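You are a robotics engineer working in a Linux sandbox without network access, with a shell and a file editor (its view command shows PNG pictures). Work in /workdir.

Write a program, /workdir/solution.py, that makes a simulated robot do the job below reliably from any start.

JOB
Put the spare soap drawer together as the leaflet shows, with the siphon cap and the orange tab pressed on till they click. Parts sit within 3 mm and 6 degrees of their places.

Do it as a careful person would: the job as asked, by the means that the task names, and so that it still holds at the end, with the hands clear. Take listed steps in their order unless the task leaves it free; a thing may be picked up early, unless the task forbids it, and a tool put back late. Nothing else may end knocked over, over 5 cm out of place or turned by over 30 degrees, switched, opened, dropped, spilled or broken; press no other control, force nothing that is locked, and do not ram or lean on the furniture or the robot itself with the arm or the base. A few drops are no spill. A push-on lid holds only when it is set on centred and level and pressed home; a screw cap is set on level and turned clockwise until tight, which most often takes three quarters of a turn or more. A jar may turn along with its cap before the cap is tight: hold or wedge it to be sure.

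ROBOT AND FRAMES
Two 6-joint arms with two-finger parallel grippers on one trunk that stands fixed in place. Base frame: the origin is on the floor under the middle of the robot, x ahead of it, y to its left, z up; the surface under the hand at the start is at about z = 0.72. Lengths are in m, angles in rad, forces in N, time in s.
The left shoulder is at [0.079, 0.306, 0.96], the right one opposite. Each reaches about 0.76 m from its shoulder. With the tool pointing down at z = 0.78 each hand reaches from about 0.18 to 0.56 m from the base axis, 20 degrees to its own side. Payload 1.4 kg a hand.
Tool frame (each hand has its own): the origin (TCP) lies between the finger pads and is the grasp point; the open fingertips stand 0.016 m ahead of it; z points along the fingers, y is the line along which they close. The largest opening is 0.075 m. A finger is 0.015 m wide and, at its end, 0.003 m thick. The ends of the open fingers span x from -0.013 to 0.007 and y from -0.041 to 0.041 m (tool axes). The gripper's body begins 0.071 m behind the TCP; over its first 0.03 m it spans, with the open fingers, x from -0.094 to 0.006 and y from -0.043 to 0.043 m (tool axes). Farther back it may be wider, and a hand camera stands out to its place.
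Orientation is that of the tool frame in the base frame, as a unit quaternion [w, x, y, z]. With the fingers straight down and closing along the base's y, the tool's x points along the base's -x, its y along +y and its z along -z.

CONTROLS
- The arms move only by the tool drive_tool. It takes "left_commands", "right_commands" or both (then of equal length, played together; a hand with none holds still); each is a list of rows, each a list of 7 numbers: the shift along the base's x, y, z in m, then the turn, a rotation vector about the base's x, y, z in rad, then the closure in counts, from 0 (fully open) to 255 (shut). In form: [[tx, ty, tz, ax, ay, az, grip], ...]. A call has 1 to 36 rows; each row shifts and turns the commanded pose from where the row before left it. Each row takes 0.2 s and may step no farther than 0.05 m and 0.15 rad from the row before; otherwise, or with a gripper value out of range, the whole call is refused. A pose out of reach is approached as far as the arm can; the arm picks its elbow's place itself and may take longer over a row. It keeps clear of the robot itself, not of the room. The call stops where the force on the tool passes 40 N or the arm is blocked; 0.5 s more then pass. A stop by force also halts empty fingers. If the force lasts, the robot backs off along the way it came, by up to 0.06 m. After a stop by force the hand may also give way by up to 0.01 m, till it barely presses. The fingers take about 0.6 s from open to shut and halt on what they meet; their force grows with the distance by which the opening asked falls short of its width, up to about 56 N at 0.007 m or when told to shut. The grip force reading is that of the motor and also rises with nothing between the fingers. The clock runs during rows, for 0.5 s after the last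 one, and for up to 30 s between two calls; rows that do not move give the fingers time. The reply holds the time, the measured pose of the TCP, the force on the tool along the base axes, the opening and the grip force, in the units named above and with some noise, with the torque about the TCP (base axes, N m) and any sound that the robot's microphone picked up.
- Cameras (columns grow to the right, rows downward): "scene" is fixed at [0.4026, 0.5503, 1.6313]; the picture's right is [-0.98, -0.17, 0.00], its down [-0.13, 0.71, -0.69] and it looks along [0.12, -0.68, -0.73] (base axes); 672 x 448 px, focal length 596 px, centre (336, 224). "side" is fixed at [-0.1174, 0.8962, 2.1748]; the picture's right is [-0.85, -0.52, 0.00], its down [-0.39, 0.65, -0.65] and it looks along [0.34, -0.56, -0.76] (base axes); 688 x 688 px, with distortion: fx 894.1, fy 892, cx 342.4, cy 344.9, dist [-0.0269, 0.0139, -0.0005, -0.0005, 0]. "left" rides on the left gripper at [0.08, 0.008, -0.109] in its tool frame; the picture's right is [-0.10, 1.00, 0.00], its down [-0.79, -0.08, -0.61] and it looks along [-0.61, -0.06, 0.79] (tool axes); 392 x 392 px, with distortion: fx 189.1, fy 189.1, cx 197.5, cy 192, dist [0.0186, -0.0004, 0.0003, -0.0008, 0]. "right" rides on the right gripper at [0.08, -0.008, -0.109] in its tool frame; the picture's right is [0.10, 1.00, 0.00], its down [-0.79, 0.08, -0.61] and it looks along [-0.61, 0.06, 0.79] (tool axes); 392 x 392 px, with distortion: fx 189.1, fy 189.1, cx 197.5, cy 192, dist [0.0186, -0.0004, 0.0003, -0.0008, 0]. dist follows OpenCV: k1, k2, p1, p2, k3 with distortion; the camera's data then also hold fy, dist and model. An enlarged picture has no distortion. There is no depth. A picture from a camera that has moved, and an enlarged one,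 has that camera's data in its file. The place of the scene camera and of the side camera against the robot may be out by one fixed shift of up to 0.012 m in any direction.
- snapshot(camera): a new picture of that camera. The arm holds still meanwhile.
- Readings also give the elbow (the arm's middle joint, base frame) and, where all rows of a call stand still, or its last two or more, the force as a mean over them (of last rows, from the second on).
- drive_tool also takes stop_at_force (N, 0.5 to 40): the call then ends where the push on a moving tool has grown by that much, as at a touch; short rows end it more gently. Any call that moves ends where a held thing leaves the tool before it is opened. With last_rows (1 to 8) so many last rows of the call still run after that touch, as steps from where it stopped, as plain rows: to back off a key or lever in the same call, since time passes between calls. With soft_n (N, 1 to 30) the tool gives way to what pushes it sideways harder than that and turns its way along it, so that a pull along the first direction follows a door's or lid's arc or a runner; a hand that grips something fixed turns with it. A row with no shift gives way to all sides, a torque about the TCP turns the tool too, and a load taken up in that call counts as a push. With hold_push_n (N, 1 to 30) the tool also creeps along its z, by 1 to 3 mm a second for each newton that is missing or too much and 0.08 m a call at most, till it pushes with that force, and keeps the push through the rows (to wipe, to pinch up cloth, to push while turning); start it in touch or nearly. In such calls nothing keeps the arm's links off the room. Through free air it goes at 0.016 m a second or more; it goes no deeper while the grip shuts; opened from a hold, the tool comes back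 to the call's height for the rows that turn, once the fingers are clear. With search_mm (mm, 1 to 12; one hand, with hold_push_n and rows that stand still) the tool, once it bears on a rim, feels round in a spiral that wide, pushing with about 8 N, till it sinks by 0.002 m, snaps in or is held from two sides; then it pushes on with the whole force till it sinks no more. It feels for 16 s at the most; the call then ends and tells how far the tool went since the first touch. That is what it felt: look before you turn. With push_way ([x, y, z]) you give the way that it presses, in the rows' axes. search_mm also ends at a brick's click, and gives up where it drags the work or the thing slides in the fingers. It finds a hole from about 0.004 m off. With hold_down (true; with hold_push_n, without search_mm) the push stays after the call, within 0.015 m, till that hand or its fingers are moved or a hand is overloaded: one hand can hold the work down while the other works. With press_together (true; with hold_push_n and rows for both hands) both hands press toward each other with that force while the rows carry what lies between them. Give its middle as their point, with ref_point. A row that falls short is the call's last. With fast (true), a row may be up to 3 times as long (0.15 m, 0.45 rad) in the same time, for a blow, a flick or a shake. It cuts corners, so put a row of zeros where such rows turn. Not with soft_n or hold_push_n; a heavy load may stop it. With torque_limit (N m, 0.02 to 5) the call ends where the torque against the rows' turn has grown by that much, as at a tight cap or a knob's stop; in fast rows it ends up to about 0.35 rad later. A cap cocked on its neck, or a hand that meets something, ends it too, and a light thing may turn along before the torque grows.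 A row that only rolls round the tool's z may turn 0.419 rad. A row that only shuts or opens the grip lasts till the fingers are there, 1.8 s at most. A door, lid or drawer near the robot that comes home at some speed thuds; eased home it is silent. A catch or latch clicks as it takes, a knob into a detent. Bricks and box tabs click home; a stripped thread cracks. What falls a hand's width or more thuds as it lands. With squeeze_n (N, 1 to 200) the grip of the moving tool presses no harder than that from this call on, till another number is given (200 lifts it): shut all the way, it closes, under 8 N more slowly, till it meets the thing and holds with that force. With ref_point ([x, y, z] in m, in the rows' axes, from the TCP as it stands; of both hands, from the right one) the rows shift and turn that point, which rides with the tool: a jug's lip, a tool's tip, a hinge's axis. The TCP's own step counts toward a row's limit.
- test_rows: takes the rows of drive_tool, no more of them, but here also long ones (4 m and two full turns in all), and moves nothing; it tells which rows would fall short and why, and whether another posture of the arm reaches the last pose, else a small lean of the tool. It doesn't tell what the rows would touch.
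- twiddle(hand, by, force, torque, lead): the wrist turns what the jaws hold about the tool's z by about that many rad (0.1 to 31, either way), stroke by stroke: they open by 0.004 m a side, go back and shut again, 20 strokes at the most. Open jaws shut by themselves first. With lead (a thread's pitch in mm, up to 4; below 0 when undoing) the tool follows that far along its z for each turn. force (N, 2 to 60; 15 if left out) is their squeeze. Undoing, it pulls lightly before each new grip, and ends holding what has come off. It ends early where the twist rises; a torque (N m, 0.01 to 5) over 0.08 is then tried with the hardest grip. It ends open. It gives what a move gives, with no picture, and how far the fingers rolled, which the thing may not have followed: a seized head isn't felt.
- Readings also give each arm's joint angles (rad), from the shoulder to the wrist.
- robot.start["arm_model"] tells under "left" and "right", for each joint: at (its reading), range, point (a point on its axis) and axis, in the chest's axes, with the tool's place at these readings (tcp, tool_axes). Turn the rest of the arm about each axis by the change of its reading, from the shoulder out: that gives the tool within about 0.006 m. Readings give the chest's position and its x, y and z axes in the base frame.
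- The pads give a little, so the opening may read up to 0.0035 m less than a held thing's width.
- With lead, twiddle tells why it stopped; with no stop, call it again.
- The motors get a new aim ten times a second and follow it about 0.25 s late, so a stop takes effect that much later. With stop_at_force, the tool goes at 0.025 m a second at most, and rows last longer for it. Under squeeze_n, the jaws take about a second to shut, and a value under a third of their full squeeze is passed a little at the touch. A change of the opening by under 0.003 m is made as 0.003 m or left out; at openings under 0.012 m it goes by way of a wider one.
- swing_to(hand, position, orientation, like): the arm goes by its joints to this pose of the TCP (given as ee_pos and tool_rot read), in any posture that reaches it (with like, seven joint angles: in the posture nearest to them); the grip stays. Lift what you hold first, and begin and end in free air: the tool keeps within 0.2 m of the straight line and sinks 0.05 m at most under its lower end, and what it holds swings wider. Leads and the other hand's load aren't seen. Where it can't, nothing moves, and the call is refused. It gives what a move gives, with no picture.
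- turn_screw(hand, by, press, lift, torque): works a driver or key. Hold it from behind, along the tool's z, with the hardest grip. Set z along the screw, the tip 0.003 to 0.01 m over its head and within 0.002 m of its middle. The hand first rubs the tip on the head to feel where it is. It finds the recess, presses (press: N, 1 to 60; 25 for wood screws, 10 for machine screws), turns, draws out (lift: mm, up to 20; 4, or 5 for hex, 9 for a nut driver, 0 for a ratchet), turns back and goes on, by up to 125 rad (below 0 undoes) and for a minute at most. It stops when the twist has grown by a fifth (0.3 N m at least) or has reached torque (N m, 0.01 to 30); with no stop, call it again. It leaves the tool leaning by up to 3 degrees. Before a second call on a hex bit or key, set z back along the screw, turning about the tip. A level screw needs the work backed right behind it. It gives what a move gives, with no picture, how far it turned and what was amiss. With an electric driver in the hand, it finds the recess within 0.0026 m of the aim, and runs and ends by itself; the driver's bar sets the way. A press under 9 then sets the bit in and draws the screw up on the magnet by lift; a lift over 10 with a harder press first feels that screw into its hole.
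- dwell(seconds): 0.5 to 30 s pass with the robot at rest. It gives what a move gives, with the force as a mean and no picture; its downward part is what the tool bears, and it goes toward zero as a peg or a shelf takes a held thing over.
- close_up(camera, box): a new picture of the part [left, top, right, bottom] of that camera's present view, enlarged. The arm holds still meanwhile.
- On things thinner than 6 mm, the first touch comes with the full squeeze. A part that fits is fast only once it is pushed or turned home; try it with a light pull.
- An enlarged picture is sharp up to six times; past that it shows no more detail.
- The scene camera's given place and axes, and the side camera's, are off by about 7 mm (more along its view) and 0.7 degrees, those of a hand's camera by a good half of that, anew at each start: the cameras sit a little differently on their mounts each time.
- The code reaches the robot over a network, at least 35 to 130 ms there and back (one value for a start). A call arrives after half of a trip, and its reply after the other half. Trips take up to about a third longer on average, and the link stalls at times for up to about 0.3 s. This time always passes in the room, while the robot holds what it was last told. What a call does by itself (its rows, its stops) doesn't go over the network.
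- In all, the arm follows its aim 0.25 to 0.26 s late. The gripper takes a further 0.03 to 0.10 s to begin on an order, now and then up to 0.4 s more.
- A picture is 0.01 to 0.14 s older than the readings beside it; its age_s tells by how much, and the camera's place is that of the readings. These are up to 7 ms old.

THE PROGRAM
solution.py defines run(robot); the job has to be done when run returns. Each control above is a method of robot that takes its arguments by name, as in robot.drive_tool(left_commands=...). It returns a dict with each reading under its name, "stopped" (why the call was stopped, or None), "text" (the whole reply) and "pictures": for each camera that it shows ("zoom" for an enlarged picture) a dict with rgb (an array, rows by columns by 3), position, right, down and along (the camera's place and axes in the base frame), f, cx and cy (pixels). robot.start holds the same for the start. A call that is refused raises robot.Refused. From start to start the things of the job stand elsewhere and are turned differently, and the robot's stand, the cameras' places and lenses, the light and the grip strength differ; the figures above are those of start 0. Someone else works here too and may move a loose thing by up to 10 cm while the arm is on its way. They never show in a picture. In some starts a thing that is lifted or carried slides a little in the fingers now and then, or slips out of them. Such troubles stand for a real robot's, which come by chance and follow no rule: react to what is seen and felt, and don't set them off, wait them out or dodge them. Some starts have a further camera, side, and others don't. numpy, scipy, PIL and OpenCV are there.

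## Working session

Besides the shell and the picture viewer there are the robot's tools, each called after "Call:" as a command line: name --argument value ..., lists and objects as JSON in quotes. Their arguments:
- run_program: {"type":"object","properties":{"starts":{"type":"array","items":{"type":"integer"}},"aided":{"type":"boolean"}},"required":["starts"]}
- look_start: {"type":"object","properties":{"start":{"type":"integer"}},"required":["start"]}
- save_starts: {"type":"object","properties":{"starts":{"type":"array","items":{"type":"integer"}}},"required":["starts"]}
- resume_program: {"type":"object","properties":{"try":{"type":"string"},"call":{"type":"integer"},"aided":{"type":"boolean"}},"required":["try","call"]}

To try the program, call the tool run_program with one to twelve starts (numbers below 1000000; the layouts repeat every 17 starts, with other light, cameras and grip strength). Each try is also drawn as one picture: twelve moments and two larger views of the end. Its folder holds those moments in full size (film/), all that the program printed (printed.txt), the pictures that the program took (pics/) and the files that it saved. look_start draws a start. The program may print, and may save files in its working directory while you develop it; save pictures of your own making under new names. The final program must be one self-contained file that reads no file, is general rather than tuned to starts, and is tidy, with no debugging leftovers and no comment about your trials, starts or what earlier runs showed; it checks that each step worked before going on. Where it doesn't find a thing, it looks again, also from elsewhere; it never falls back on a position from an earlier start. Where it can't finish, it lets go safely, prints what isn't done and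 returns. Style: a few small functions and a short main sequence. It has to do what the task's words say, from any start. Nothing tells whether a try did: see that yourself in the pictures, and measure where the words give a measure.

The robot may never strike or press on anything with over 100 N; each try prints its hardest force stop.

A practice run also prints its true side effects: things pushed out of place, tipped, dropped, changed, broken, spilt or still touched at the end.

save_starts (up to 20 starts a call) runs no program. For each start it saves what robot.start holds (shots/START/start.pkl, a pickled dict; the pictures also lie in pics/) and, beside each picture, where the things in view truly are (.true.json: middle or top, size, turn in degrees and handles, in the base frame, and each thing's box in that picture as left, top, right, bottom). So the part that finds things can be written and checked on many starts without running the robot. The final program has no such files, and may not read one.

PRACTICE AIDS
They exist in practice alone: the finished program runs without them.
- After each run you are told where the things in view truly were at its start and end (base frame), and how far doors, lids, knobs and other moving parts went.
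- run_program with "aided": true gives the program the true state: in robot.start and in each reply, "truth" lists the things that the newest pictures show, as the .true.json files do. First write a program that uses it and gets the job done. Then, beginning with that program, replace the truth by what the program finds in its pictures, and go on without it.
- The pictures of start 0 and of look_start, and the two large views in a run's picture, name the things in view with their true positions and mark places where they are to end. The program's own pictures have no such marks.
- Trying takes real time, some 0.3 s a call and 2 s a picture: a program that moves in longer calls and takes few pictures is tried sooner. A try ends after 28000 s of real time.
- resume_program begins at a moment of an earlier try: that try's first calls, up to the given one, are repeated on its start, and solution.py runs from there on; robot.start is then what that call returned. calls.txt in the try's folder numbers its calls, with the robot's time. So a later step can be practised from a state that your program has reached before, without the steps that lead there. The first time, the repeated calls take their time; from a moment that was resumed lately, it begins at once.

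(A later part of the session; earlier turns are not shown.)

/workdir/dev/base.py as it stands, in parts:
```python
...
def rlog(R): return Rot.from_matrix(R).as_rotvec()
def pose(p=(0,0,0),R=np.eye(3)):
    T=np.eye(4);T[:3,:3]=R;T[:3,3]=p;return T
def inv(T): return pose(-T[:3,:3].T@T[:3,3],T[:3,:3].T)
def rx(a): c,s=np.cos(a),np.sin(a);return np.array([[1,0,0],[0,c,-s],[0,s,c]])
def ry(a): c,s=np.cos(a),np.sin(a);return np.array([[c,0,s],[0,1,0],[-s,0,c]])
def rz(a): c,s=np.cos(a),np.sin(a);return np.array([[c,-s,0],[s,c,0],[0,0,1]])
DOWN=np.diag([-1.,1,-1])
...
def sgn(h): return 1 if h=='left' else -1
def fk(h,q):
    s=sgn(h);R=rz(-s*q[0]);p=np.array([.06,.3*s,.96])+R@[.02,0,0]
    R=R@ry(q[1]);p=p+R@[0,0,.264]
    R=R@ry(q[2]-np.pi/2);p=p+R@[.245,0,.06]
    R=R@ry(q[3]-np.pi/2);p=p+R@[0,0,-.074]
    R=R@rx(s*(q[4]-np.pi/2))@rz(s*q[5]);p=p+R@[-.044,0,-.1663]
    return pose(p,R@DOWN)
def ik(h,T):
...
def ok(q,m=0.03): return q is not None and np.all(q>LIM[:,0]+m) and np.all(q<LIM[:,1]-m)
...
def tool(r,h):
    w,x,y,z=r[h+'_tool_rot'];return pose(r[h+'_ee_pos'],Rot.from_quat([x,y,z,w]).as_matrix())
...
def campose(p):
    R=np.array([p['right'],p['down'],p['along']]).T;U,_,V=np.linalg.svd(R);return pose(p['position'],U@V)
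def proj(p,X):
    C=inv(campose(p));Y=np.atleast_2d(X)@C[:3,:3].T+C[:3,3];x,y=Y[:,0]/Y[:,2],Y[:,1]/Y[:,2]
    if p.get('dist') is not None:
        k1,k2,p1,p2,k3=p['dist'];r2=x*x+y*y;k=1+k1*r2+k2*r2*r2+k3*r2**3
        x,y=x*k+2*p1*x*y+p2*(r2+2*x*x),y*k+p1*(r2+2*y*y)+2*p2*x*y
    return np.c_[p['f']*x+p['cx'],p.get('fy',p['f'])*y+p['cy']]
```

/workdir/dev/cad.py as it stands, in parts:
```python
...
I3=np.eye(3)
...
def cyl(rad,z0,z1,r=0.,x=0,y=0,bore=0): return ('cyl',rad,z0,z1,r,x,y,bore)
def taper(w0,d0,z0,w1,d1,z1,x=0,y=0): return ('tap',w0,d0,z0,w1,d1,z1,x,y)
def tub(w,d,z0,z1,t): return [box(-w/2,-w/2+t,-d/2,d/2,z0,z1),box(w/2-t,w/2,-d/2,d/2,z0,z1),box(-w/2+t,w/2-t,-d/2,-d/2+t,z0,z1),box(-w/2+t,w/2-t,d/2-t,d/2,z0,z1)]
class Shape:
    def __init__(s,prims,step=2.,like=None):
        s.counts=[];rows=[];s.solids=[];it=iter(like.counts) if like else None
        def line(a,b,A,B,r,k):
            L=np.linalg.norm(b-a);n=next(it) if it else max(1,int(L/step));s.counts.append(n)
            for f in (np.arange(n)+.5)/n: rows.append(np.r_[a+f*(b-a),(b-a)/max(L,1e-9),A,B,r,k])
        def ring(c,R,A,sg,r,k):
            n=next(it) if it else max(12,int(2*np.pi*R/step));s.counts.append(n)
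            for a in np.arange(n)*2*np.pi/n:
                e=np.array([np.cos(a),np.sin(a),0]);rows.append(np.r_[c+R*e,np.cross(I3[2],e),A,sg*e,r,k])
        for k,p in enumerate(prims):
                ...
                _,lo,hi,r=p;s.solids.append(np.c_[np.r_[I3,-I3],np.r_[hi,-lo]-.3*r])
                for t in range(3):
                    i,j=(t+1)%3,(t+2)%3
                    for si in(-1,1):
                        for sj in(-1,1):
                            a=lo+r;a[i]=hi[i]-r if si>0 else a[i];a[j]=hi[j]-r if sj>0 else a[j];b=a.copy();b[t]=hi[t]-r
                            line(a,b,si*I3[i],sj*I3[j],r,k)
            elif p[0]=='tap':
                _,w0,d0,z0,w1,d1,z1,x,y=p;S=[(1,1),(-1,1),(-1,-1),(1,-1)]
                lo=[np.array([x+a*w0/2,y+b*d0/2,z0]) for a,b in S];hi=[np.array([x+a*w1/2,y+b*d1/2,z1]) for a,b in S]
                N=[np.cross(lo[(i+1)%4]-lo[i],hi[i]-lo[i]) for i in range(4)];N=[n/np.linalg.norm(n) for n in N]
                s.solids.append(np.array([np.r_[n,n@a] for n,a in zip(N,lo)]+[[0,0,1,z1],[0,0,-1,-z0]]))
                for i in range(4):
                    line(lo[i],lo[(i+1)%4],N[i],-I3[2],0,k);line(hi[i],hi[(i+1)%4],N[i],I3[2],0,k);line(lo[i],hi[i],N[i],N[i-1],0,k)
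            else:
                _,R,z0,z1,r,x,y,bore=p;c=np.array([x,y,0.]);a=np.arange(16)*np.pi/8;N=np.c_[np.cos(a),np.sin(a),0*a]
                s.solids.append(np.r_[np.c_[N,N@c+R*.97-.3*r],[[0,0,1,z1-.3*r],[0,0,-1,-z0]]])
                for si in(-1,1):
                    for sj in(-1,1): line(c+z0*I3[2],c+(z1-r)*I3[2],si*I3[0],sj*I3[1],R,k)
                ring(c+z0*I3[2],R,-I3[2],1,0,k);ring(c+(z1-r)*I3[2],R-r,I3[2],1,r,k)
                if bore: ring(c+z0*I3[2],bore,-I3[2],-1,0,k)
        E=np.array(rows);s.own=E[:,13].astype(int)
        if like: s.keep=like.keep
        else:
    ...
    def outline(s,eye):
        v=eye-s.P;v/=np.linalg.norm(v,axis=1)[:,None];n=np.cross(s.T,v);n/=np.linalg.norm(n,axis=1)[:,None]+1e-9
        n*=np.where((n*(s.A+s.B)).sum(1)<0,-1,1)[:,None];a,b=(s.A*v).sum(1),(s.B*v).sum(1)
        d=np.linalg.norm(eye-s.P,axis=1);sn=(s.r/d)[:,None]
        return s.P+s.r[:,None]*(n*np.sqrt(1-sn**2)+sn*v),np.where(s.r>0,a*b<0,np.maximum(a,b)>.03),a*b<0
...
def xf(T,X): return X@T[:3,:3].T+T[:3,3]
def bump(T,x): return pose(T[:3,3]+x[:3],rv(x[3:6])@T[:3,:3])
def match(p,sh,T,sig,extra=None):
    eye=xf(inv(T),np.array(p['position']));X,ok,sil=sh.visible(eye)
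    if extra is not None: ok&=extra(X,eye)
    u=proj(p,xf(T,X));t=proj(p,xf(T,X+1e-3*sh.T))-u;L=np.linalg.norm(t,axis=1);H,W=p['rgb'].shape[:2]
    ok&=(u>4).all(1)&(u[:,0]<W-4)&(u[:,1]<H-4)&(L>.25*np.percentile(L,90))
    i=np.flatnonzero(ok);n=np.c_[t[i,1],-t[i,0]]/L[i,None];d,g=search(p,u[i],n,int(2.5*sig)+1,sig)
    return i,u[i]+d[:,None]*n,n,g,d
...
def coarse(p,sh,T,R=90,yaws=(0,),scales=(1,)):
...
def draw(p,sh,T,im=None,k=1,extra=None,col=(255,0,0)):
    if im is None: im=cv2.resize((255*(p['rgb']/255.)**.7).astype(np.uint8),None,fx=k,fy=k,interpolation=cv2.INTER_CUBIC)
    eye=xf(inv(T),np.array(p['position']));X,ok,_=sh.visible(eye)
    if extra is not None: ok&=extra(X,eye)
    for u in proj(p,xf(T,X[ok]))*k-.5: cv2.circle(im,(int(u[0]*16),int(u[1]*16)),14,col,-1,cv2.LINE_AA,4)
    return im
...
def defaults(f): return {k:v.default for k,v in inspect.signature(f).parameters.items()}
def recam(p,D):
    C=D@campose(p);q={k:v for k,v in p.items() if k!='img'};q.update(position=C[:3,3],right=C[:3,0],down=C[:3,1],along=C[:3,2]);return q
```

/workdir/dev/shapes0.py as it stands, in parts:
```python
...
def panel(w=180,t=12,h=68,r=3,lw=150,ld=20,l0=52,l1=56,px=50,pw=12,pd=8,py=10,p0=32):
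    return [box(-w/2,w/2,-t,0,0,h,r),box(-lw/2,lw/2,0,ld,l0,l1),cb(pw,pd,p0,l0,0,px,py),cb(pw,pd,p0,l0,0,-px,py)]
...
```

View /workdir/m1.png

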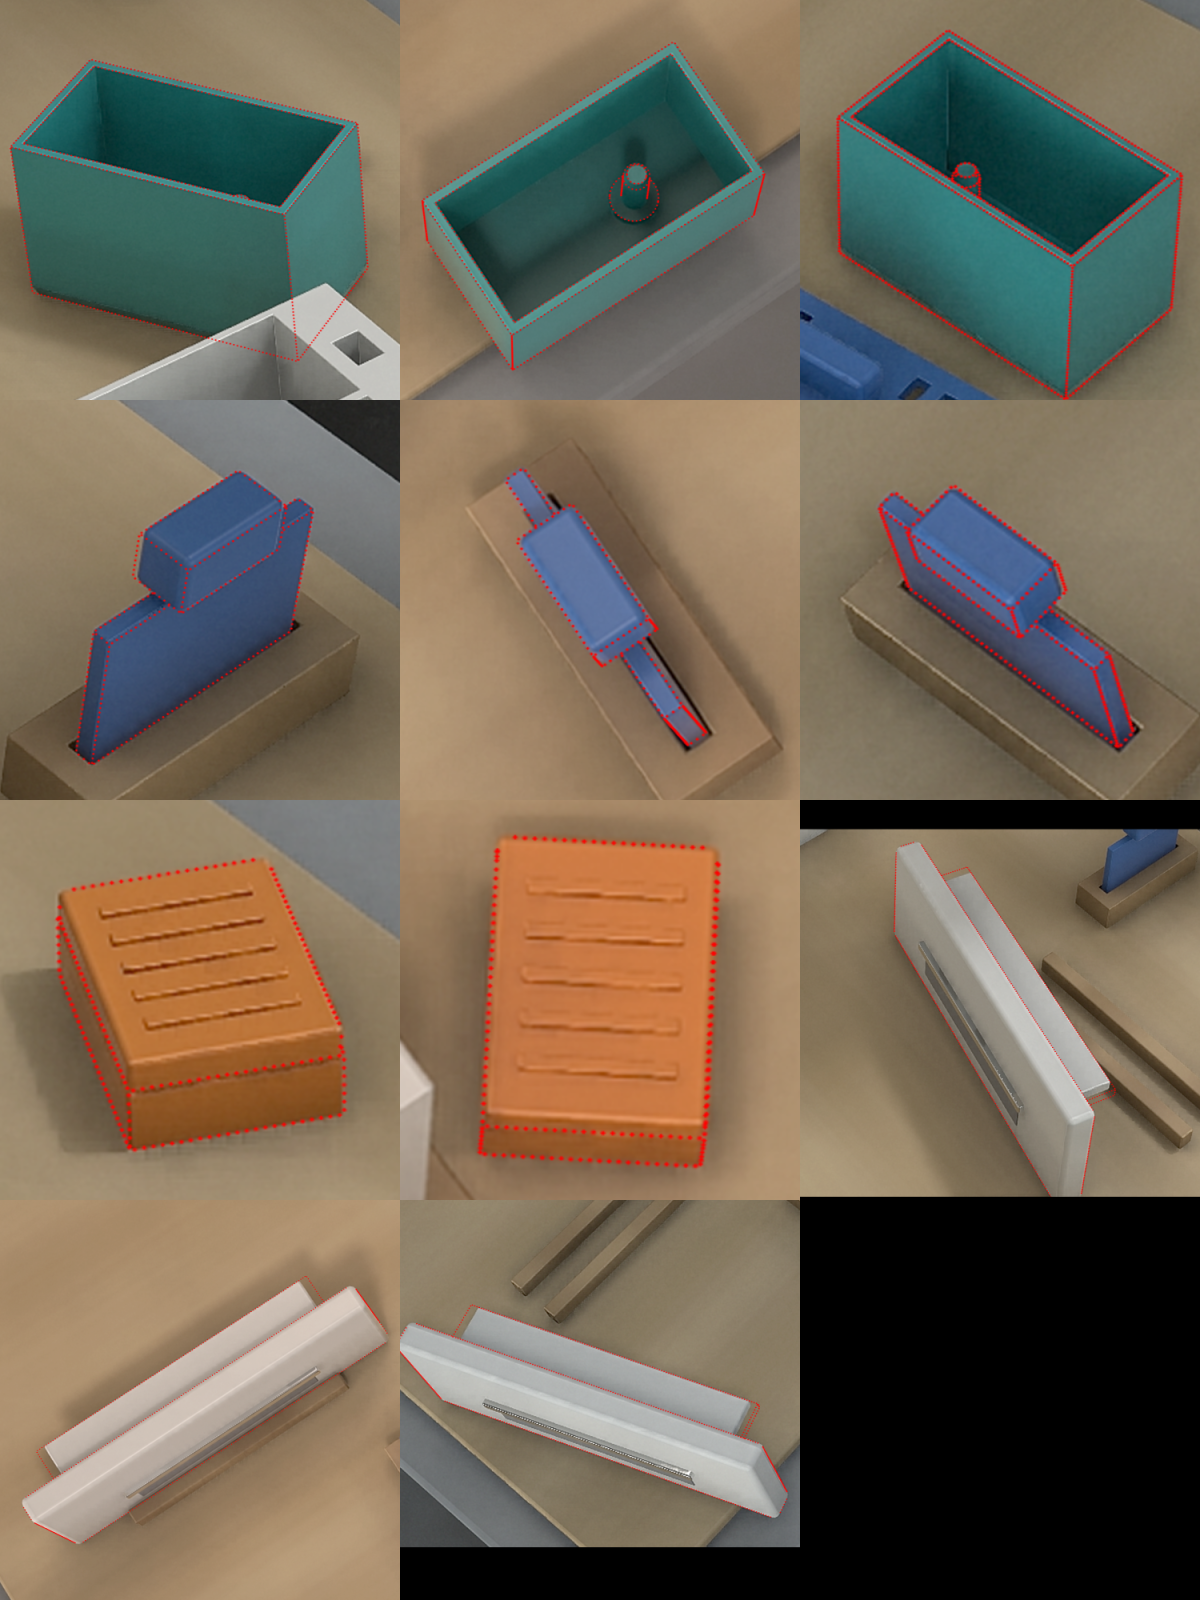

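```bash
cd /workdir
cat > dev/exp3.py <<'E'
def run(robot):
    r=robot.start;C={h:tool(r,h) for h in('left','right')};out=[];grip={'left':0,'right':0}
    def go(G,g=None):
        if g is not None: grip.update(g)
        d={h:np.r_[G[h][:3,3]-C[h][:3,3],rlog(G[h][:3,:3]@C[h][:3,:3].T)] for h in G}
        n=int(max(max(np.linalg.norm(x[:3])/.03,np.linalg.norm(x[3:])/.12) for x in d.values()))+1
        r=robot.drive_tool(**{h+'_commands':[list(d[h]/n)+[grip[h]]]*n+[[0]*6+[grip[h]]]*4 for h in G});C.update(G);print(r['stopped'],r['left_grip_width'],r['right_grip_width']);return r
    def snap(tag,cam,box=None):
        q=robot.snapshot(camera=cam) if box is None else robot.close_up(camera=cam,box=box)
        out.append((tag,cam,q['pictures'][cam if box is None else 'zoom'],{k:v for k,v in q.items() if k not in('pictures','text')}))
    def fixed(tag,h,r):
        c=(tool(r,h)@[-.02,0,-.05,1])[:3]
        for cam in('scene','side'):
            p=robot.start['pictures'][cam];H,W=p['rgb'].shape[:2];u=proj(p,c)[0];hh=.11*p['f']/np.linalg.norm(c-p['position']);hw=hh*W/H
            u=np.clip(u,[hw,hh],[W-hw,H-hh]);snap(tag,cam,[int(u[0]-hw),int(u[1]-hh),int(u[0]+hw),int(u[1]+hh)])
    for g in(0,128,200,255):
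        r=go({'right':pose([.45,-.1,.86],rz(.4)@ry(-.4)@DOWN),'left':pose([.2,.5,.95],DOWN)},{'right':g,'left':g})
        for h in('left','right'):
            snap('own%d'%g,h);snap('ownz%d'%g,h,[97,100,297,300])
        if g in(0,255): fixed('a%d'%g,'right',r)
    for a in(1.2,2.1,-.5,-1.3):
        r=go({'right':pose([.48,-.1,.88],rz(.4)@ry(-.6)@rz(a-.4)@DOWN)},{'right':128});fixed('b%.1f'%a,'right',r)
    r=go({'right':pose([.55,-.1,.95],rz(.4)@ry(-1.57)@DOWN)},{'right':128});fixed('c','right',r)
    r=go({'right':pose([.55,-.1,.95],rz(.4)@ry(-1.57)@rz(1.57)@DOWN)},{'right':128});fixed('d','right',r)
    pickle.dump(out,open('grip.pkl','wb'))
E
cat dev/base.py dev/exp3.py > solution.py
```

```text
(no output)
```

Call:
run_program --starts '[5]'

```text
start 5: the program ran to its end; ended at 38 s after 42 calls; force stops 0; side effects: none; picture: runs/005_start5/film.png
truly, at the start (base frame, m): liquid gate middle [0.459, 0.148, 0.759], turned 13.0 degrees; powder sieve middle [0.506, 0.03, 0.76], turned -54.0 degrees; softener cup middle [0.454, -0.052, 0.757], turned -169.0 degrees; softener grid middle [0.541, -0.409, 0.74], turned 154.0 degrees; drawer front panel middle [0.541, 0.238, 0.763], turned -77.0 degrees; siphon cap middle [0.744, -0.268, 0.737], turned 51.0 degrees; release tab middle [0.617, -0.16, 0.736], turned 64.0 degrees
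truly, at the end (base frame, m): liquid gate middle [0.459, 0.148, 0.759], turned 13.0 degrees; powder sieve middle [0.506, 0.03, 0.76], turned -54.0 degrees; softener cup middle [0.454, -0.052, 0.757], turned -169.0 degrees; softener grid middle [0.541, -0.409, 0.74], turned 154.0 degrees; drawer front panel middle [0.541, 0.238, 0.763], turned -77.0 degrees; siphon cap middle [0.744, -0.268, 0.737], turned 51.0 degrees; release tab middle [0.617, -0.16, 0.736], turned 64.0 degrees; soap drawer board middle [0.615, -0.043, 0.732], turned -77.0 degrees; soap drawer body middle [0.674, -0.029, 0.758], turned -77.0 degrees; soap drawer leaflet middle [0.904, 0.095, 0.853], turned -72.0 degrees
None 0.0749 0.0749
None 0.0371 0.0371
None 0.016 0.016
None 0.0 0.0
None 0.0 0.0371
None 0.0 0.0371
None 0.0 0.0371
None 0.0 0.0371
None 0.0 0.0371
None 0.0 0.0371
```

```bash
cd /workdir/dev; cat > ut.py <<'E'
import sys; sys.path.insert(0,'/workdir/dev')
from base import *
def montage(ims,name='/workdir/m1.png',n=3,k=1):
    h=max(i.shape[0] for i in ims);w=max(i.shape[1] for i in ims);m=(len(ims)+n-1)//n
    M=np.zeros((h*m,w*n,3),np.uint8)
    for j,i in enumerate(ims): M[j//n*h:j//n*h+i.shape[0],j%n*w:j%n*w+i.shape[1]]=i
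    cv2.imwrite(name,cv2.resize(M[...,::-1],None,fx=k,fy=k,interpolation=cv2.INTER_AREA if k<1 else cv2.INTER_CUBIC))
def gam(i,g=.7): return (255*(i/255.)**g).astype(np.uint8)
E
python3 - <<'E'
from ut import *
o=pickle.load(open('../runs/005_start5/grip.pkl','rb'))
montage([gam(p['rgb']) for t,c,p,r in o if c=='right' and t.startswith('own')],n=4)
montage([gam(p['rgb'],.5) for t,c,p,r in o if c=='side'],'/workdir/m2.png',n=4,k=.65)
E
```

```text
(no output)
```

View /workdir/m1.png

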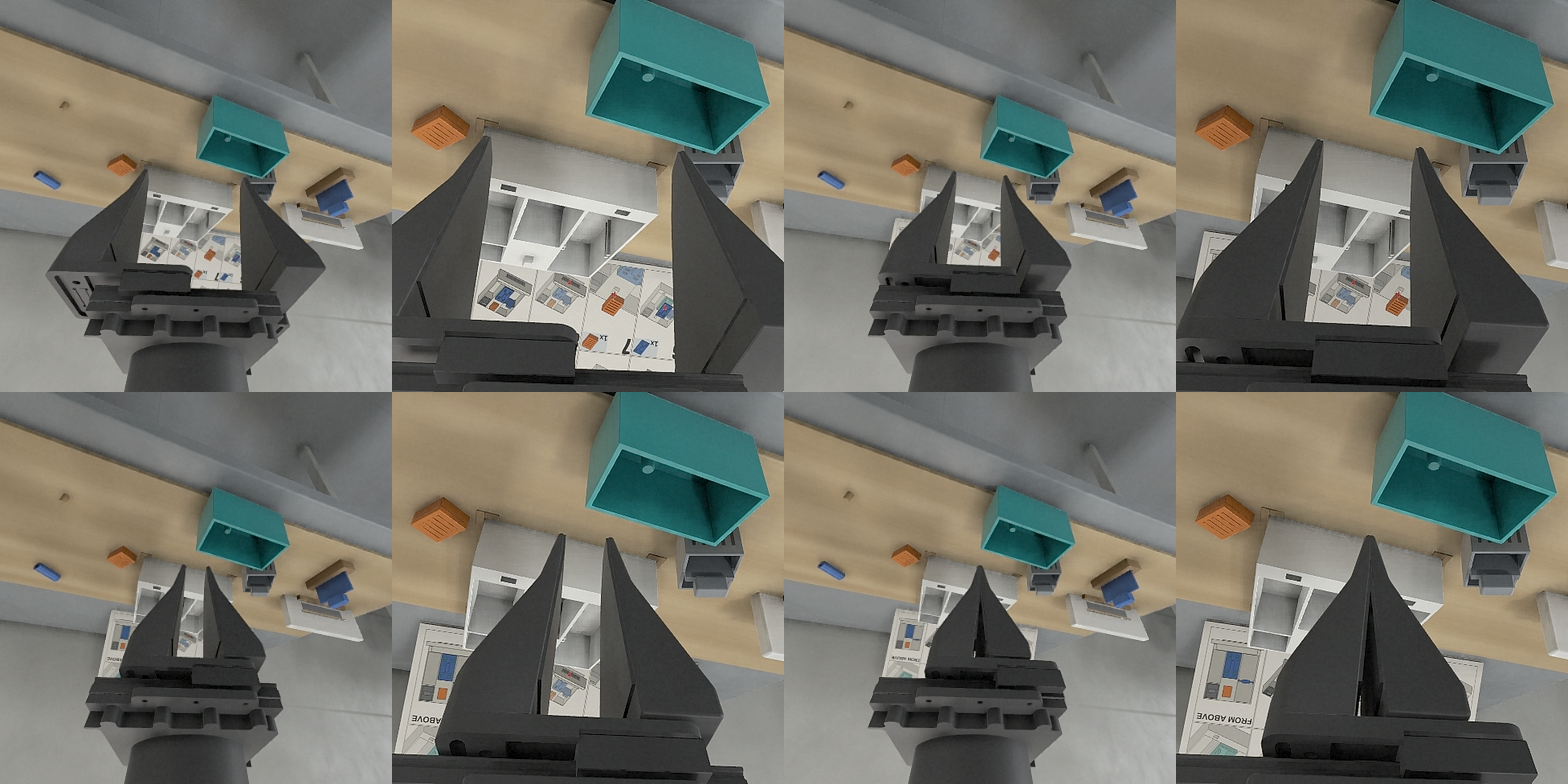

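View /workdir/m2.png

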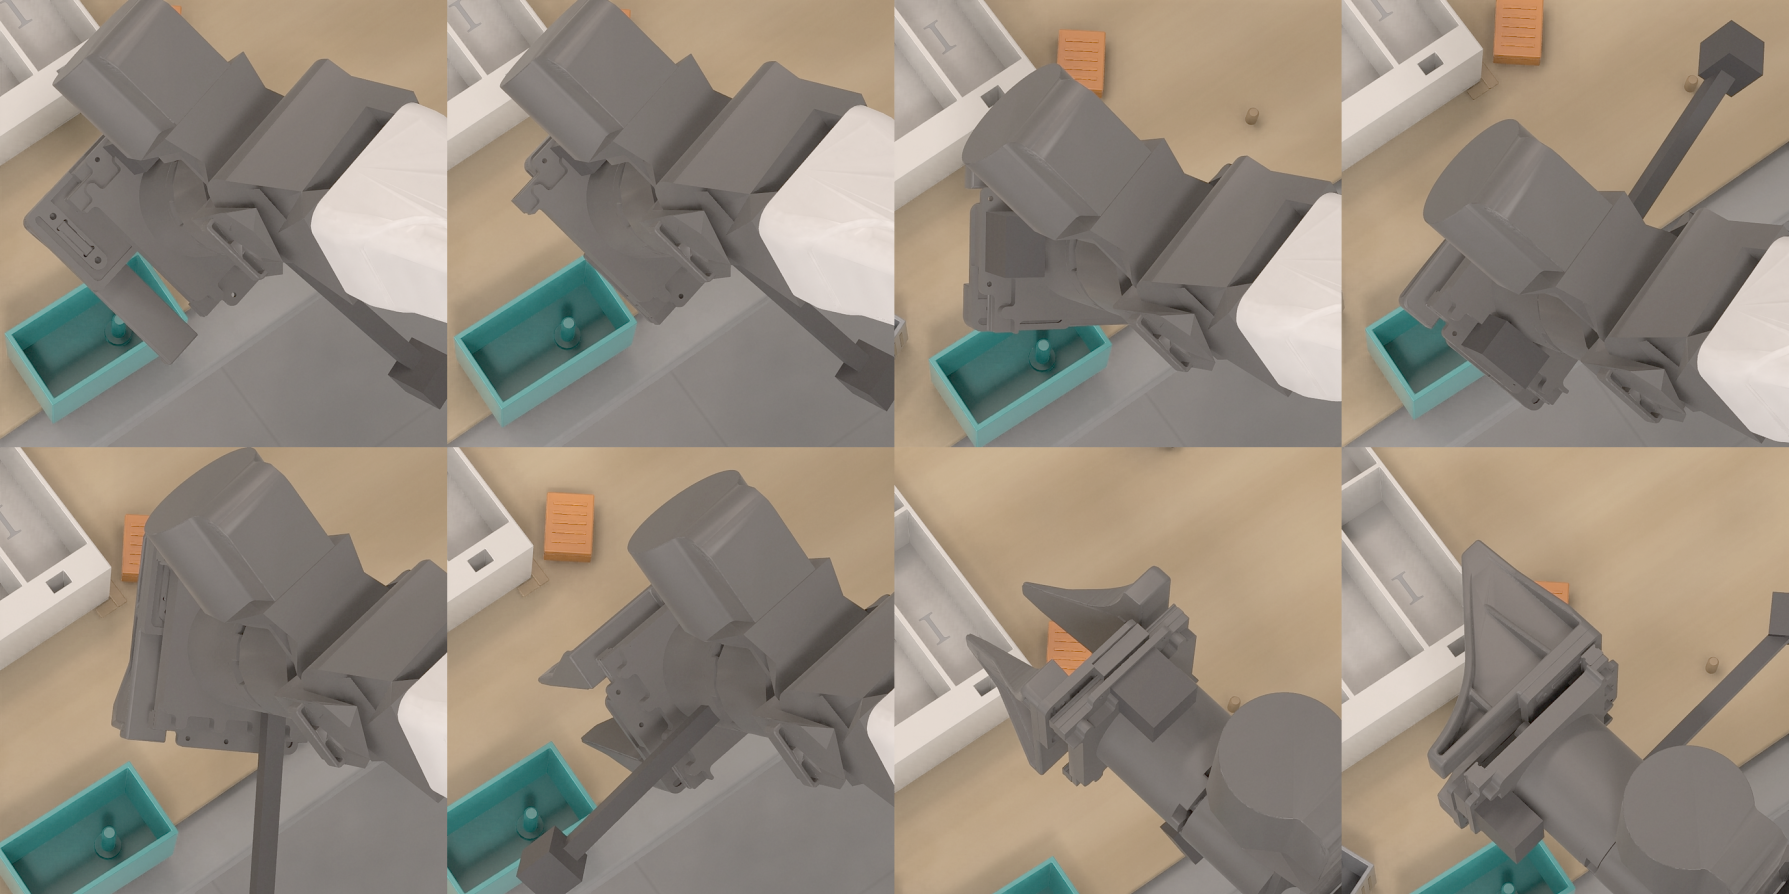

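```bash
cd /workdir/dev; cat >> ut.py <<'E'
def ortho(z,T,o,ex,ey,xr,yr,sc=5,grid=10,g=.6):
    xs=np.arange(xr[0]*sc,xr[1]*sc)/sc;ys=np.arange(yr[1]*sc,yr[0]*sc,-1)/sc
    X,Y=np.meshgrid(xs,ys);P=(np.array(o)+X[...,None]*ex+Y[...,None]*ey).reshape(-1,3)/1000
    u=(proj(z,P@T[:3,:3].T+T[:3,3])-.5).reshape(*X.shape,2).astype(np.float32)
    im=gam(cv2.remap(z['rgb'],u[...,0],u[...,1],cv2.INTER_CUBIC),g)
    for x in range(xr[0]//grid*grid,xr[1],grid):
        for y in range(yr[0]//grid*grid,yr[1],grid):
            cv2.circle(im,(int((x-xr[0])*sc),int((yr[1]-y)*sc)),1,(255,0,0) if x and y else (255,255,0),-1)
    return im
E
python3 - <<'E'
from ut import *
o=pickle.load(open('../runs/005_start5/grip.pkl','rb'))
G={(t,c):(p,r) for t,c,p,r in o}
ims=[]
p,r=G['d','side'];T=tool(r,'right');print(inv(T)@np.r_[p['position'],1]);ims.append(ortho(p,T,[0,20*np.sign((inv(T)@np.r_[p['position'],1])[1]),0],[1,0,0],[0,0,1],(-110,50),(-130,30),4,g=.5))
p,r=G['c','scene'];T=tool(r,'right');print(inv(T)@np.r_[p['position'],1]);ims.append(cv2.resize(gam(p['rgb'],.5)[:,100:548],(640,640)))
p,r=G['ownz0','right'];T=tool(r,'right');ims.append(ortho(p,T,[6,0,0],[0,1,0],[0,0,1],(-80,80),(-130,30),4,g=.5))
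p,r=G['ownz255','right'];T=tool(r,'right');ims.append(ortho(p,T,[6,0,0],[0,1,0],[0,0,1],(-80,80),(-130,30),4,g=.5))
montage(ims,n=2)
E
```

```text
Traceback (most recent call last):
  File "<stdin>", line 5, in <module>
  File "/workdir/dev/base.py", line 35, in tool
    w,x,y,z=r[h+'_tool_rot'];return pose(r[h+'_ee_pos'],Rot.from_quat([x,y,z,w]).as_matrix())
            ~^^^^^^^^^^^^^^^
KeyError: 'right_tool_rot'
```

View /workdir/m1.png

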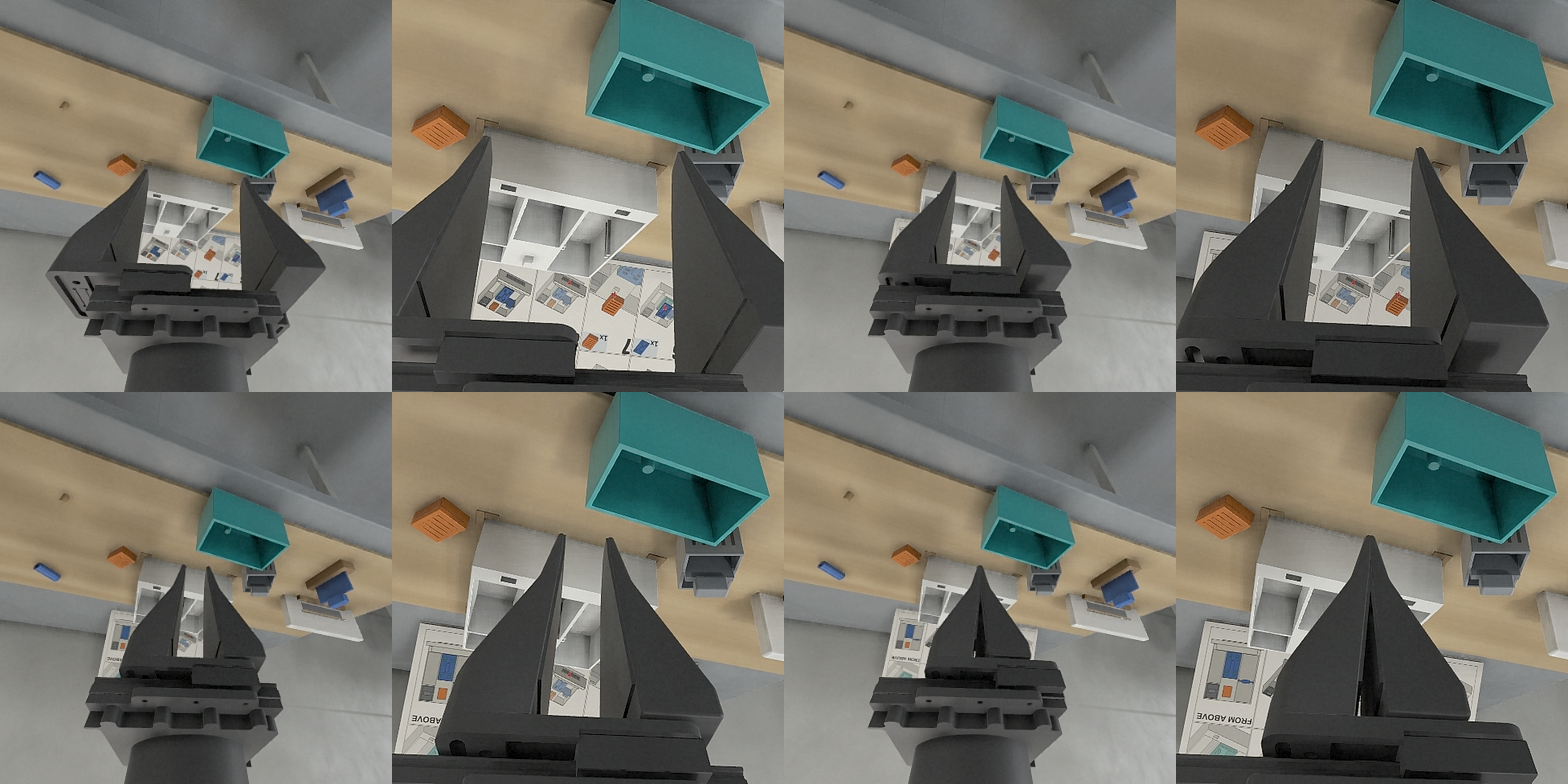

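```bash
cd /workdir/dev; cat >> base.py <<'E'
def mount(h):
    s=sgn(h);R=np.array([[-.0967*s,-.7867,-.6097],[.9953,-.0764*s,-.0598*s],[0,-.6126,.7904]]);U,_,V=np.linalg.svd(R)
    return pose([.08,.008*s,-.109 if s>0 else -.1107],U@V)
E
python3 - <<'E'
from ut import *
o=pickle.load(open('../runs/005_start5/grip.pkl','rb'))
G={(t,c):(p,r) for t,c,p,r in o};print(G['d','side'][1])
ims=[]
p,r=G['d','side'];T=pose([.55,-.1,.95],rz(.4)@ry(-1.57)@rz(1.57)@DOWN);print(inv(T)@np.r_[p['position'],1]);ims.append(ortho(p,T,[0,20*np.sign((inv(T)@np.r_[p['position'],1])[1]),0],[1,0,0],[0,0,1],(-110,50),(-130,30),4,g=.5))
p,r=G['d','scene'];ims.append(cv2.resize(gam(p['rgb'],.5)[:,100:548],(640,640)))
p,r=G['ownz0','right'];T=campose(p)@inv(mount('right'));ims.append(ortho(p,T,[6,0,0],[0,1,0],[0,0,1],(-80,80),(-130,30),4,g=.5))
p,r=G['ownz255','right'];ims.append(ortho(p,T,[6,0,0],[0,1,0],[0,0,1],(-80,80),(-130,30),4,g=.5))
montage(ims,n=2)
E
```

```text
{'stopped': None, '5.53 times; it has an f, cx and cy of its own': ''}
[-0.2893 -0.8816 -0.2397  1.    ]
```

View /workdir/m1.png

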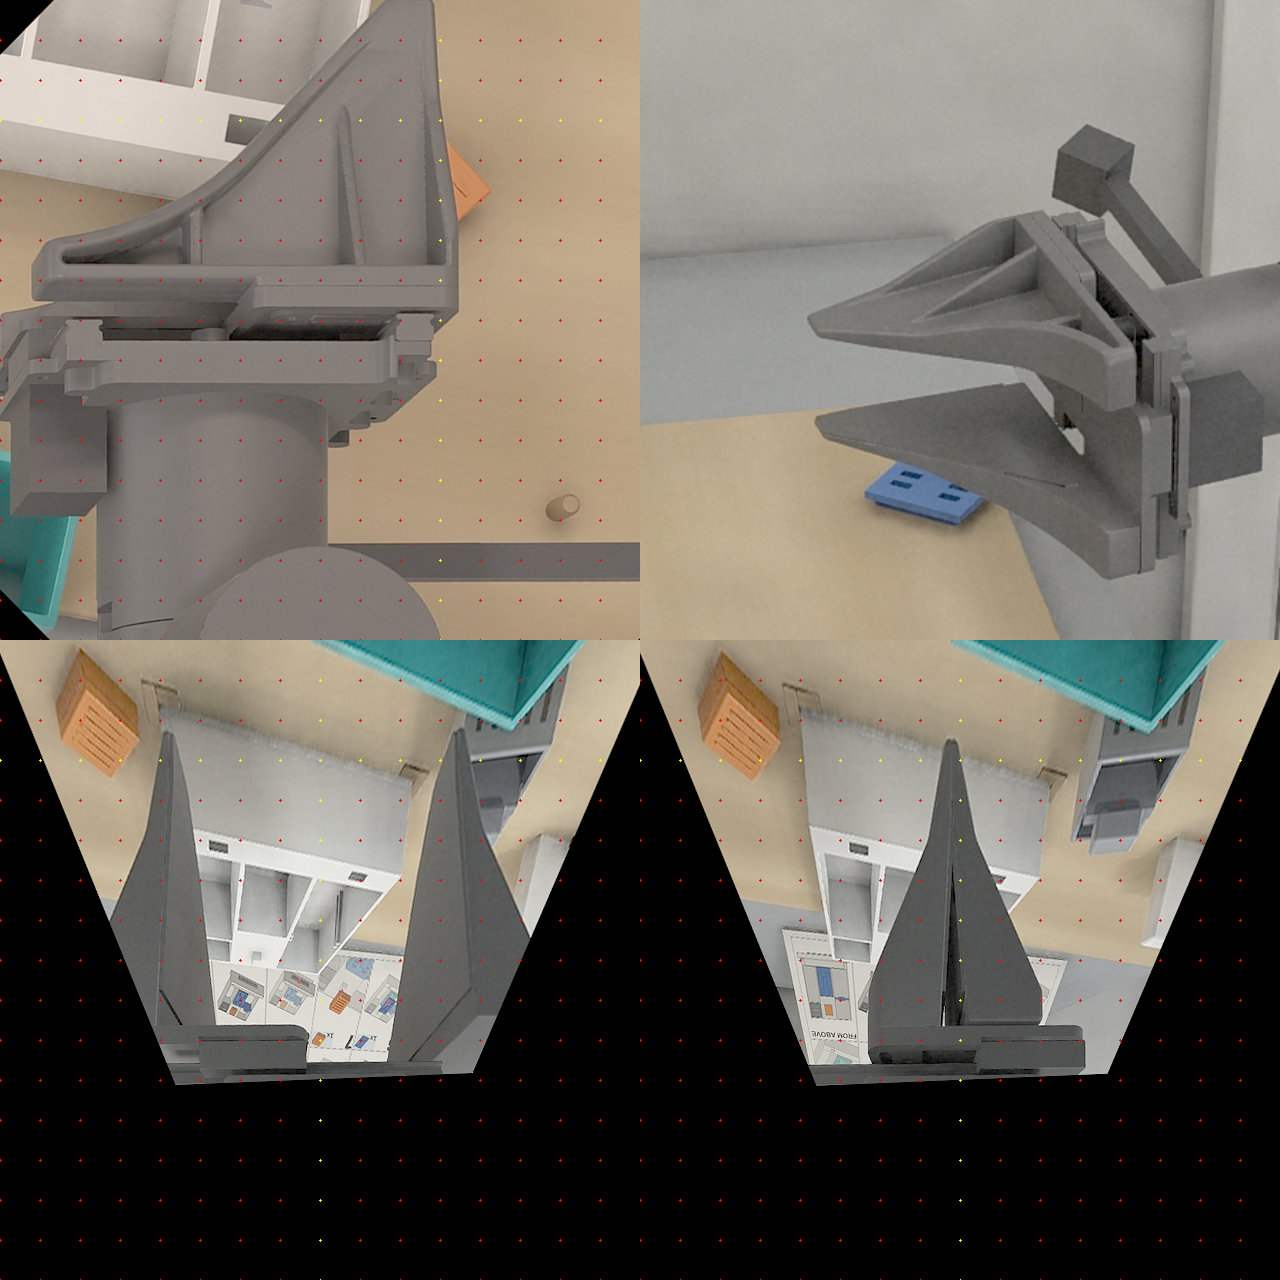

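```bash
cd /workdir; cat > dev/exp4.py <<'E'
def run(robot):
    r=robot.start;C={h:tool(r,h) for h in('left','right')};home=dict(C);out=[];rng=np.random.default_rng(1)
    th={t['name']:t for t in r['truth']};g=th['liquid gate'];a=np.radians(g['yaw']);B=np.array(g['centre'])+rz(a)@[.170,-.2205,-.03]
    def go(h,G,still=4):
        q0,q1=ik(h,C[h]),ik(h,G);n=int(np.abs(q1-q0).max()/.07)+1;rows=[]
        for f in np.arange(1,n+1)/n:
            T=fk(h,q0+f*(q1-q0));rows.append(list(np.r_[T[:3,3]-C[h][:3,3],rlog(T[:3,:3]@C[h][:3,:3].T)])+[0]);C[h]=T
        rows+=[[0]*7]*still
        for k in range(0,len(rows),36): r=robot.drive_tool(**{h+'_commands':rows[k:k+36]})
        return r
    def snap(tag,h,r):
        p=robot.snapshot(camera=h)['pictures'][h];out.append((tag,h,p,{k:v for k,v in r.items() if k not in('pictures','text')},ik(h,C[h])))
    for h in('right','left'):
        n=0
        while n<22:
            R=rz(rng.uniform(-1.7,1.7))@ry(-rng.uniform(0,.9))@rx(rng.uniform(-.2,.2))@DOWN
            look=R@[-.45,0,.89];d=rng.uniform(.1,.2);G=pose(B+[0,0,.04]+rng.uniform(-.05,.05,3)*[1,1,0]-look*d,R)
            if not ok(ik(h,G),.15) or ik(h,G)[2]<.5 or G[2,3]<.85: continue
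            q0,q1=ik(h,C[h]),ik(h,G)
            if min(fk(h,q0+f*(q1-q0))[2,3] for f in np.linspace(0,1,20))<.835: continue
            n+=1;snap('rand',h,go(h,G))
        go(h,pose(B+[-.1,.02*sgn(h),.2],rz(a)@ry(-.5)@DOWN))
        q=ik(h,pose(B+[-.05,0,.125],rz(a)@ry(-.6)@DOWN));snap('base',h,go(h,fk(h,q)))
        if h=='right':
          for j in range(6):
            for s in(3,1,-1,-2,-3,-1,0.5,1.5):
                q1=q.copy();q1[j]+=np.radians(s)*(1 if j>2 else .7);snap('j%d %.1f'%(j,s),h,go(h,fk(h,q1)))
        go(h,pose(B+[-.1,.02*sgn(h),.2],rz(a)@ry(-.5)@DOWN));go(h,home[h])
    pickle.dump((B,a,out),open('arm.pkl','wb'))
E
cat dev/base.py dev/exp4.py > solution.py
```

```text
(no output)
```

Call:
run_program --starts '[3,9]' --aided true

```text
start 3: the program ran to its end; ended at 295 s after 195 calls; force stops 0; side effects: none; picture: runs/006_start3/film.png
truly, at the start (base frame, m): liquid gate middle [0.339, 0.218, 0.759], turned 3.0 degrees; powder sieve middle [0.275, 0.325, 0.76], turned -174.0 degrees; softener cup middle [0.429, -0.156, 0.757], turned 32.0 degrees; softener grid middle [0.323, -0.337, 0.736], turned 96.0 degrees; drawer front panel middle [0.471, 0.258, 0.763], turned 78.0 degrees; siphon cap middle [0.44, -0.368, 0.737], turned 20.0 degrees; release tab middle [0.33, -0.089, 0.736], turned 159.0 degrees; soap drawer board middle [0.46, 0.004, 0.732], turned -87.0 degrees; soap drawer body middle [0.52, 0.007, 0.758], turned -87.0 degrees
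truly, at the end (base frame, m): liquid gate middle [0.339, 0.218, 0.759], turned 3.0 degrees; powder sieve middle [0.275, 0.325, 0.76], turned -174.0 degrees; softener cup middle [0.429, -0.156, 0.757], turned 32.0 degrees; softener grid middle [0.323, -0.337, 0.736], turned 96.0 degrees; drawer front panel middle [0.471, 0.258, 0.763], turned 78.0 degrees; siphon cap middle [0.44, -0.368, 0.737], turned 20.0 degrees; release tab middle [0.33, -0.089, 0.736], turned 159.0 degrees; soap drawer board middle [0.46, 0.004, 0.732], turned -87.0 degrees; soap drawer body middle [0.52, 0.007, 0.758], turned -87.0 degrees

start 9: the program ran to its end; ended at 294 s after 195 calls; force stops 0; side effects: none; picture: runs/006_start9/film.png
truly, at the start (base frame, m): liquid gate middle [0.415, 0.258, 0.759], turned -3.0 degrees; powder sieve middle [0.448, 0.173, 0.76], turned -42.0 degrees; softener cup middle [0.551, -0.233, 0.757], turned 119.0 degrees; softener grid middle [0.431, -0.285, 0.74], turned 100.0 degrees; drawer front panel middle [0.542, 0.272, 0.763], turned 69.0 degrees; siphon cap middle [0.537, 0.137, 0.737], turned -109.0 degrees; release tab middle [0.399, -0.014, 0.736], turned 179.0 degrees; soap drawer board middle [0.512, 0.032, 0.732], turned -93.0 degrees; soap drawer body middle [0.572, 0.029, 0.758], turned -93.0 degrees
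truly, at the end (base frame, m): liquid gate middle [0.415, 0.258, 0.759], turned -3.0 degrees; powder sieve middle [0.448, 0.173, 0.76], turned -42.0 degrees; softener cup middle [0.551, -0.233, 0.757], turned 119.0 degrees; softener grid middle [0.431, -0.285, 0.74], turned 100.0 degrees; drawer front panel middle [0.542, 0.272, 0.763], turned 69.0 degrees; siphon cap middle [0.537, 0.137, 0.737], turned -109.0 degrees; release tab middle [0.399, -0.014, 0.736], turned 179.0 degrees; soap drawer board middle [0.512, 0.032, 0.732], turned -93.0 degrees; soap drawer body middle [0.572, 0.029, 0.758], turned -93.0 degrees
```

```bash
cd /workdir/dev; python3 - <<'E'
s=open('cad.py').read()
s=s.replace("def taper(w0,d0,z0,w1,d1,z1,x=0,y=0): return ('tap',w0,d0,z0,w1,d1,z1,x,y)","def taper(w0,d0,z0,w1,d1,z1,x=0,y=0): return ('tap',(z0,x-w0/2,x+w0/2,y-d0/2,y+d0/2),(z1,x-w1/2,x+w1/2,y-d1/2,y+d1/2))")
a=s.index("                _,w0,d0,z0,w1,d1,z1,x,y=p");b=s.index("                N=[np.cross(lo[(i+1)%4]")
s=s[:a]+"                lo,hi=[[np.array([c[i],c[j],c[0]],float) for i,j in((2,4),(1,4),(1,3),(2,3))] for c in p[1:]];z0,z1=p[1][0],p[2][0]\n"+s[b:]
s=s.replace("line(lo[i],lo[(i+1)%4],N[i],-I3[2],0,k);line(hi[i],hi[(i+1)%4],N[i],I3[2],0,k);line(lo[i],hi[i],N[i],N[i-1],0,k)","line(lo[i],hi[i],N[i],N[i-1],0,k)\n                    if s.caps: line(lo[i],lo[(i+1)%4],N[i],-I3[2],0,k)\n                    if s.caps or z1>0: line(hi[i],hi[(i+1)%4],N[i],I3[2],0,k)")
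s=s.replace("def __init__(s,prims,step=2.,like=None):\n","def __init__(s,prims,step=2.,like=None,caps=True):\n        s.caps=caps\n")
open('cad.py','w').write(s)
E
cat > fit_finger.py <<'E'
from cad import *
from ut import montage,gam
def finger(w,zt=10,xt=3,xb=-8,tt=1.7,z1=-15,x1=4.5,b1=-31,t1=5,i1=0,z2=-40,x2=6,b2=-57,t2=15,i2=1,z3=-55,x3=6,b3=-95,t3=21,i3=2):
    L=[(z3,b3,x3,i3,t3),(z2,b2,x2,i2,t2),(z1,b1,x1,i1,t1),(zt,xb,xt,0,tt)];P=[]
    for s in(1,-1):
        M=[(z,a,b)+((w/2+i,w/2+t) if s>0 else(-w/2-t,-w/2-i)) for z,a,b,i,t in L];P+=[('tap',M[k],M[k+1]) for k in range(3)]
    return P
def loc(p,h): return recam(p,mount(h)@inv(campose(p)))
if __name__=='__main__':
    G=[]
    o=pickle.load(open('../runs/005_start5/grip.pkl','rb'))
    for h in('left','right'): G.append([(loc(p,h),{'0':74.9,'128':37.1,'200':16.,'255':0.}[t[4:]]) for t,c,p,r in o if c==h and t.startswith('ownz')])
    for s in range(17):
        st=pickle.load(open(f'../shots/{s}/start.pkl','rb'))
        for h in('left','right'):
            if s!=5: G.append([(loc(st['pictures'][h],h),74.9)])
    par={k:v for k,v in defaults(finger).items() if k!='w'};free=[k for k in par if k not in('z2','z3','b3')];m=len(free)
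    sh=Shape(finger(74.9,**par),1.5,caps=False);Ts=[coarse(g[0][0],sh,np.eye(4),R=12 if len(g)==1 else 24,scales=(.96,1,1.04)) for g in G]
    for sig in(4,3,2,2,1.5,1.5,1,1):
        S={}
        for w in(74.9,37.1,16.,0.):
            b=Shape(finger(w,**par),1.5,caps=False);S[w]=b,[Shape(finger(w,**{**par,k:par[k]+.01}),1.5,b,caps=False) for k in free]
        N=m+6*len(G);H=np.zeros((N,N));bb=np.zeros(N);res=[]
        for v,(g,T) in enumerate(zip(G,Ts)):
            for p,w in g:
                b,var=S[w];i,u,n,gg,d=match(p,b,T,sig);eye=xf(inv(T),p['position']);X=b.outline(eye)[0][i]
                f=lambda T,X:((proj(p,xf(T,X))-u)*n).sum(1);r=f(T,X)
                J=np.array([(f(T,s.outline(eye)[0][i])-r)/.01 for s in var]+[(f(bump(T,1e-5*e),X)-r)/1e-5 for e in np.eye(6)]).T
                wt=gg/(gg+.05)/(1+(r/(.5*sig))**2)*.3;ix=np.r_[:m,m+6*v:m+6*v+6];H[np.ix_(ix,ix)]+=J.T@(wt[:,None]*J);bb[ix]+=J.T@(wt*r);res+=list(np.abs(r))
            L=1/np.array([.003]*3+[.005]*3)**2;ix=np.arange(m+6*v,m+6*v+6);H[ix,ix]+=L;bb[ix]+=L*np.r_[T[:3,3],rlog(T[:3,:3])]
        H[np.arange(m),np.arange(m)]+=.3;x=-np.linalg.solve(H,bb)
        for k,dx in zip(free,x): par[k]+=dx
        Ts=[bump(T,x[m+6*v:m+6*v+6]) for v,T in enumerate(Ts)]
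    print({k:round(float(v),1) for k,v in par.items()},np.median(res));D=np.array([np.r_[T[:3,3]*1e3,np.degrees(rlog(T[:3,:3]))] for T in Ts]);print(D[:2],D.mean(0),D.std(0),np.abs(D).max(0))
    montage([draw(p,Shape(finger(w,**par),1.5,caps=False),Ts[1],k=2)[60:600] for p,w in G[1]],n=2)
E
python3 fit_finger.py
```

```text
{'zt': 14.6, 'xt': 5.8, 'xb': -6.1, 'tt': 3.0, 'z1': -12.6, 'x1': 6.8, 'b1': -28.1, 't1': 7.1, 'i1': 0.5, 'z2': -40.0, 'x2': 7.2, 'b2': -52.0, 't2': 18.2, 'i2': 2.1, 'z3': -55.0, 'x3': 9.0, 'b3': -95.0, 't3': 22.2, 'i3': 2.5} 0.26575917750597766
[[ 3.4027 -1.1374  1.7325 -0.2424 -0.2524  0.0124]
 [-5.1356 -1.1386  1.2337  0.2764 -0.1031 -0.0186]] [-0.1071  0.7174 -0.3723 -0.0358 -0.002  -0.0036] [3.6355 2.1694 4.1403 0.1343 0.0655 0.0821] [7.0682 6.3829 8.7502 0.3131 0.2524 0.1678]
```

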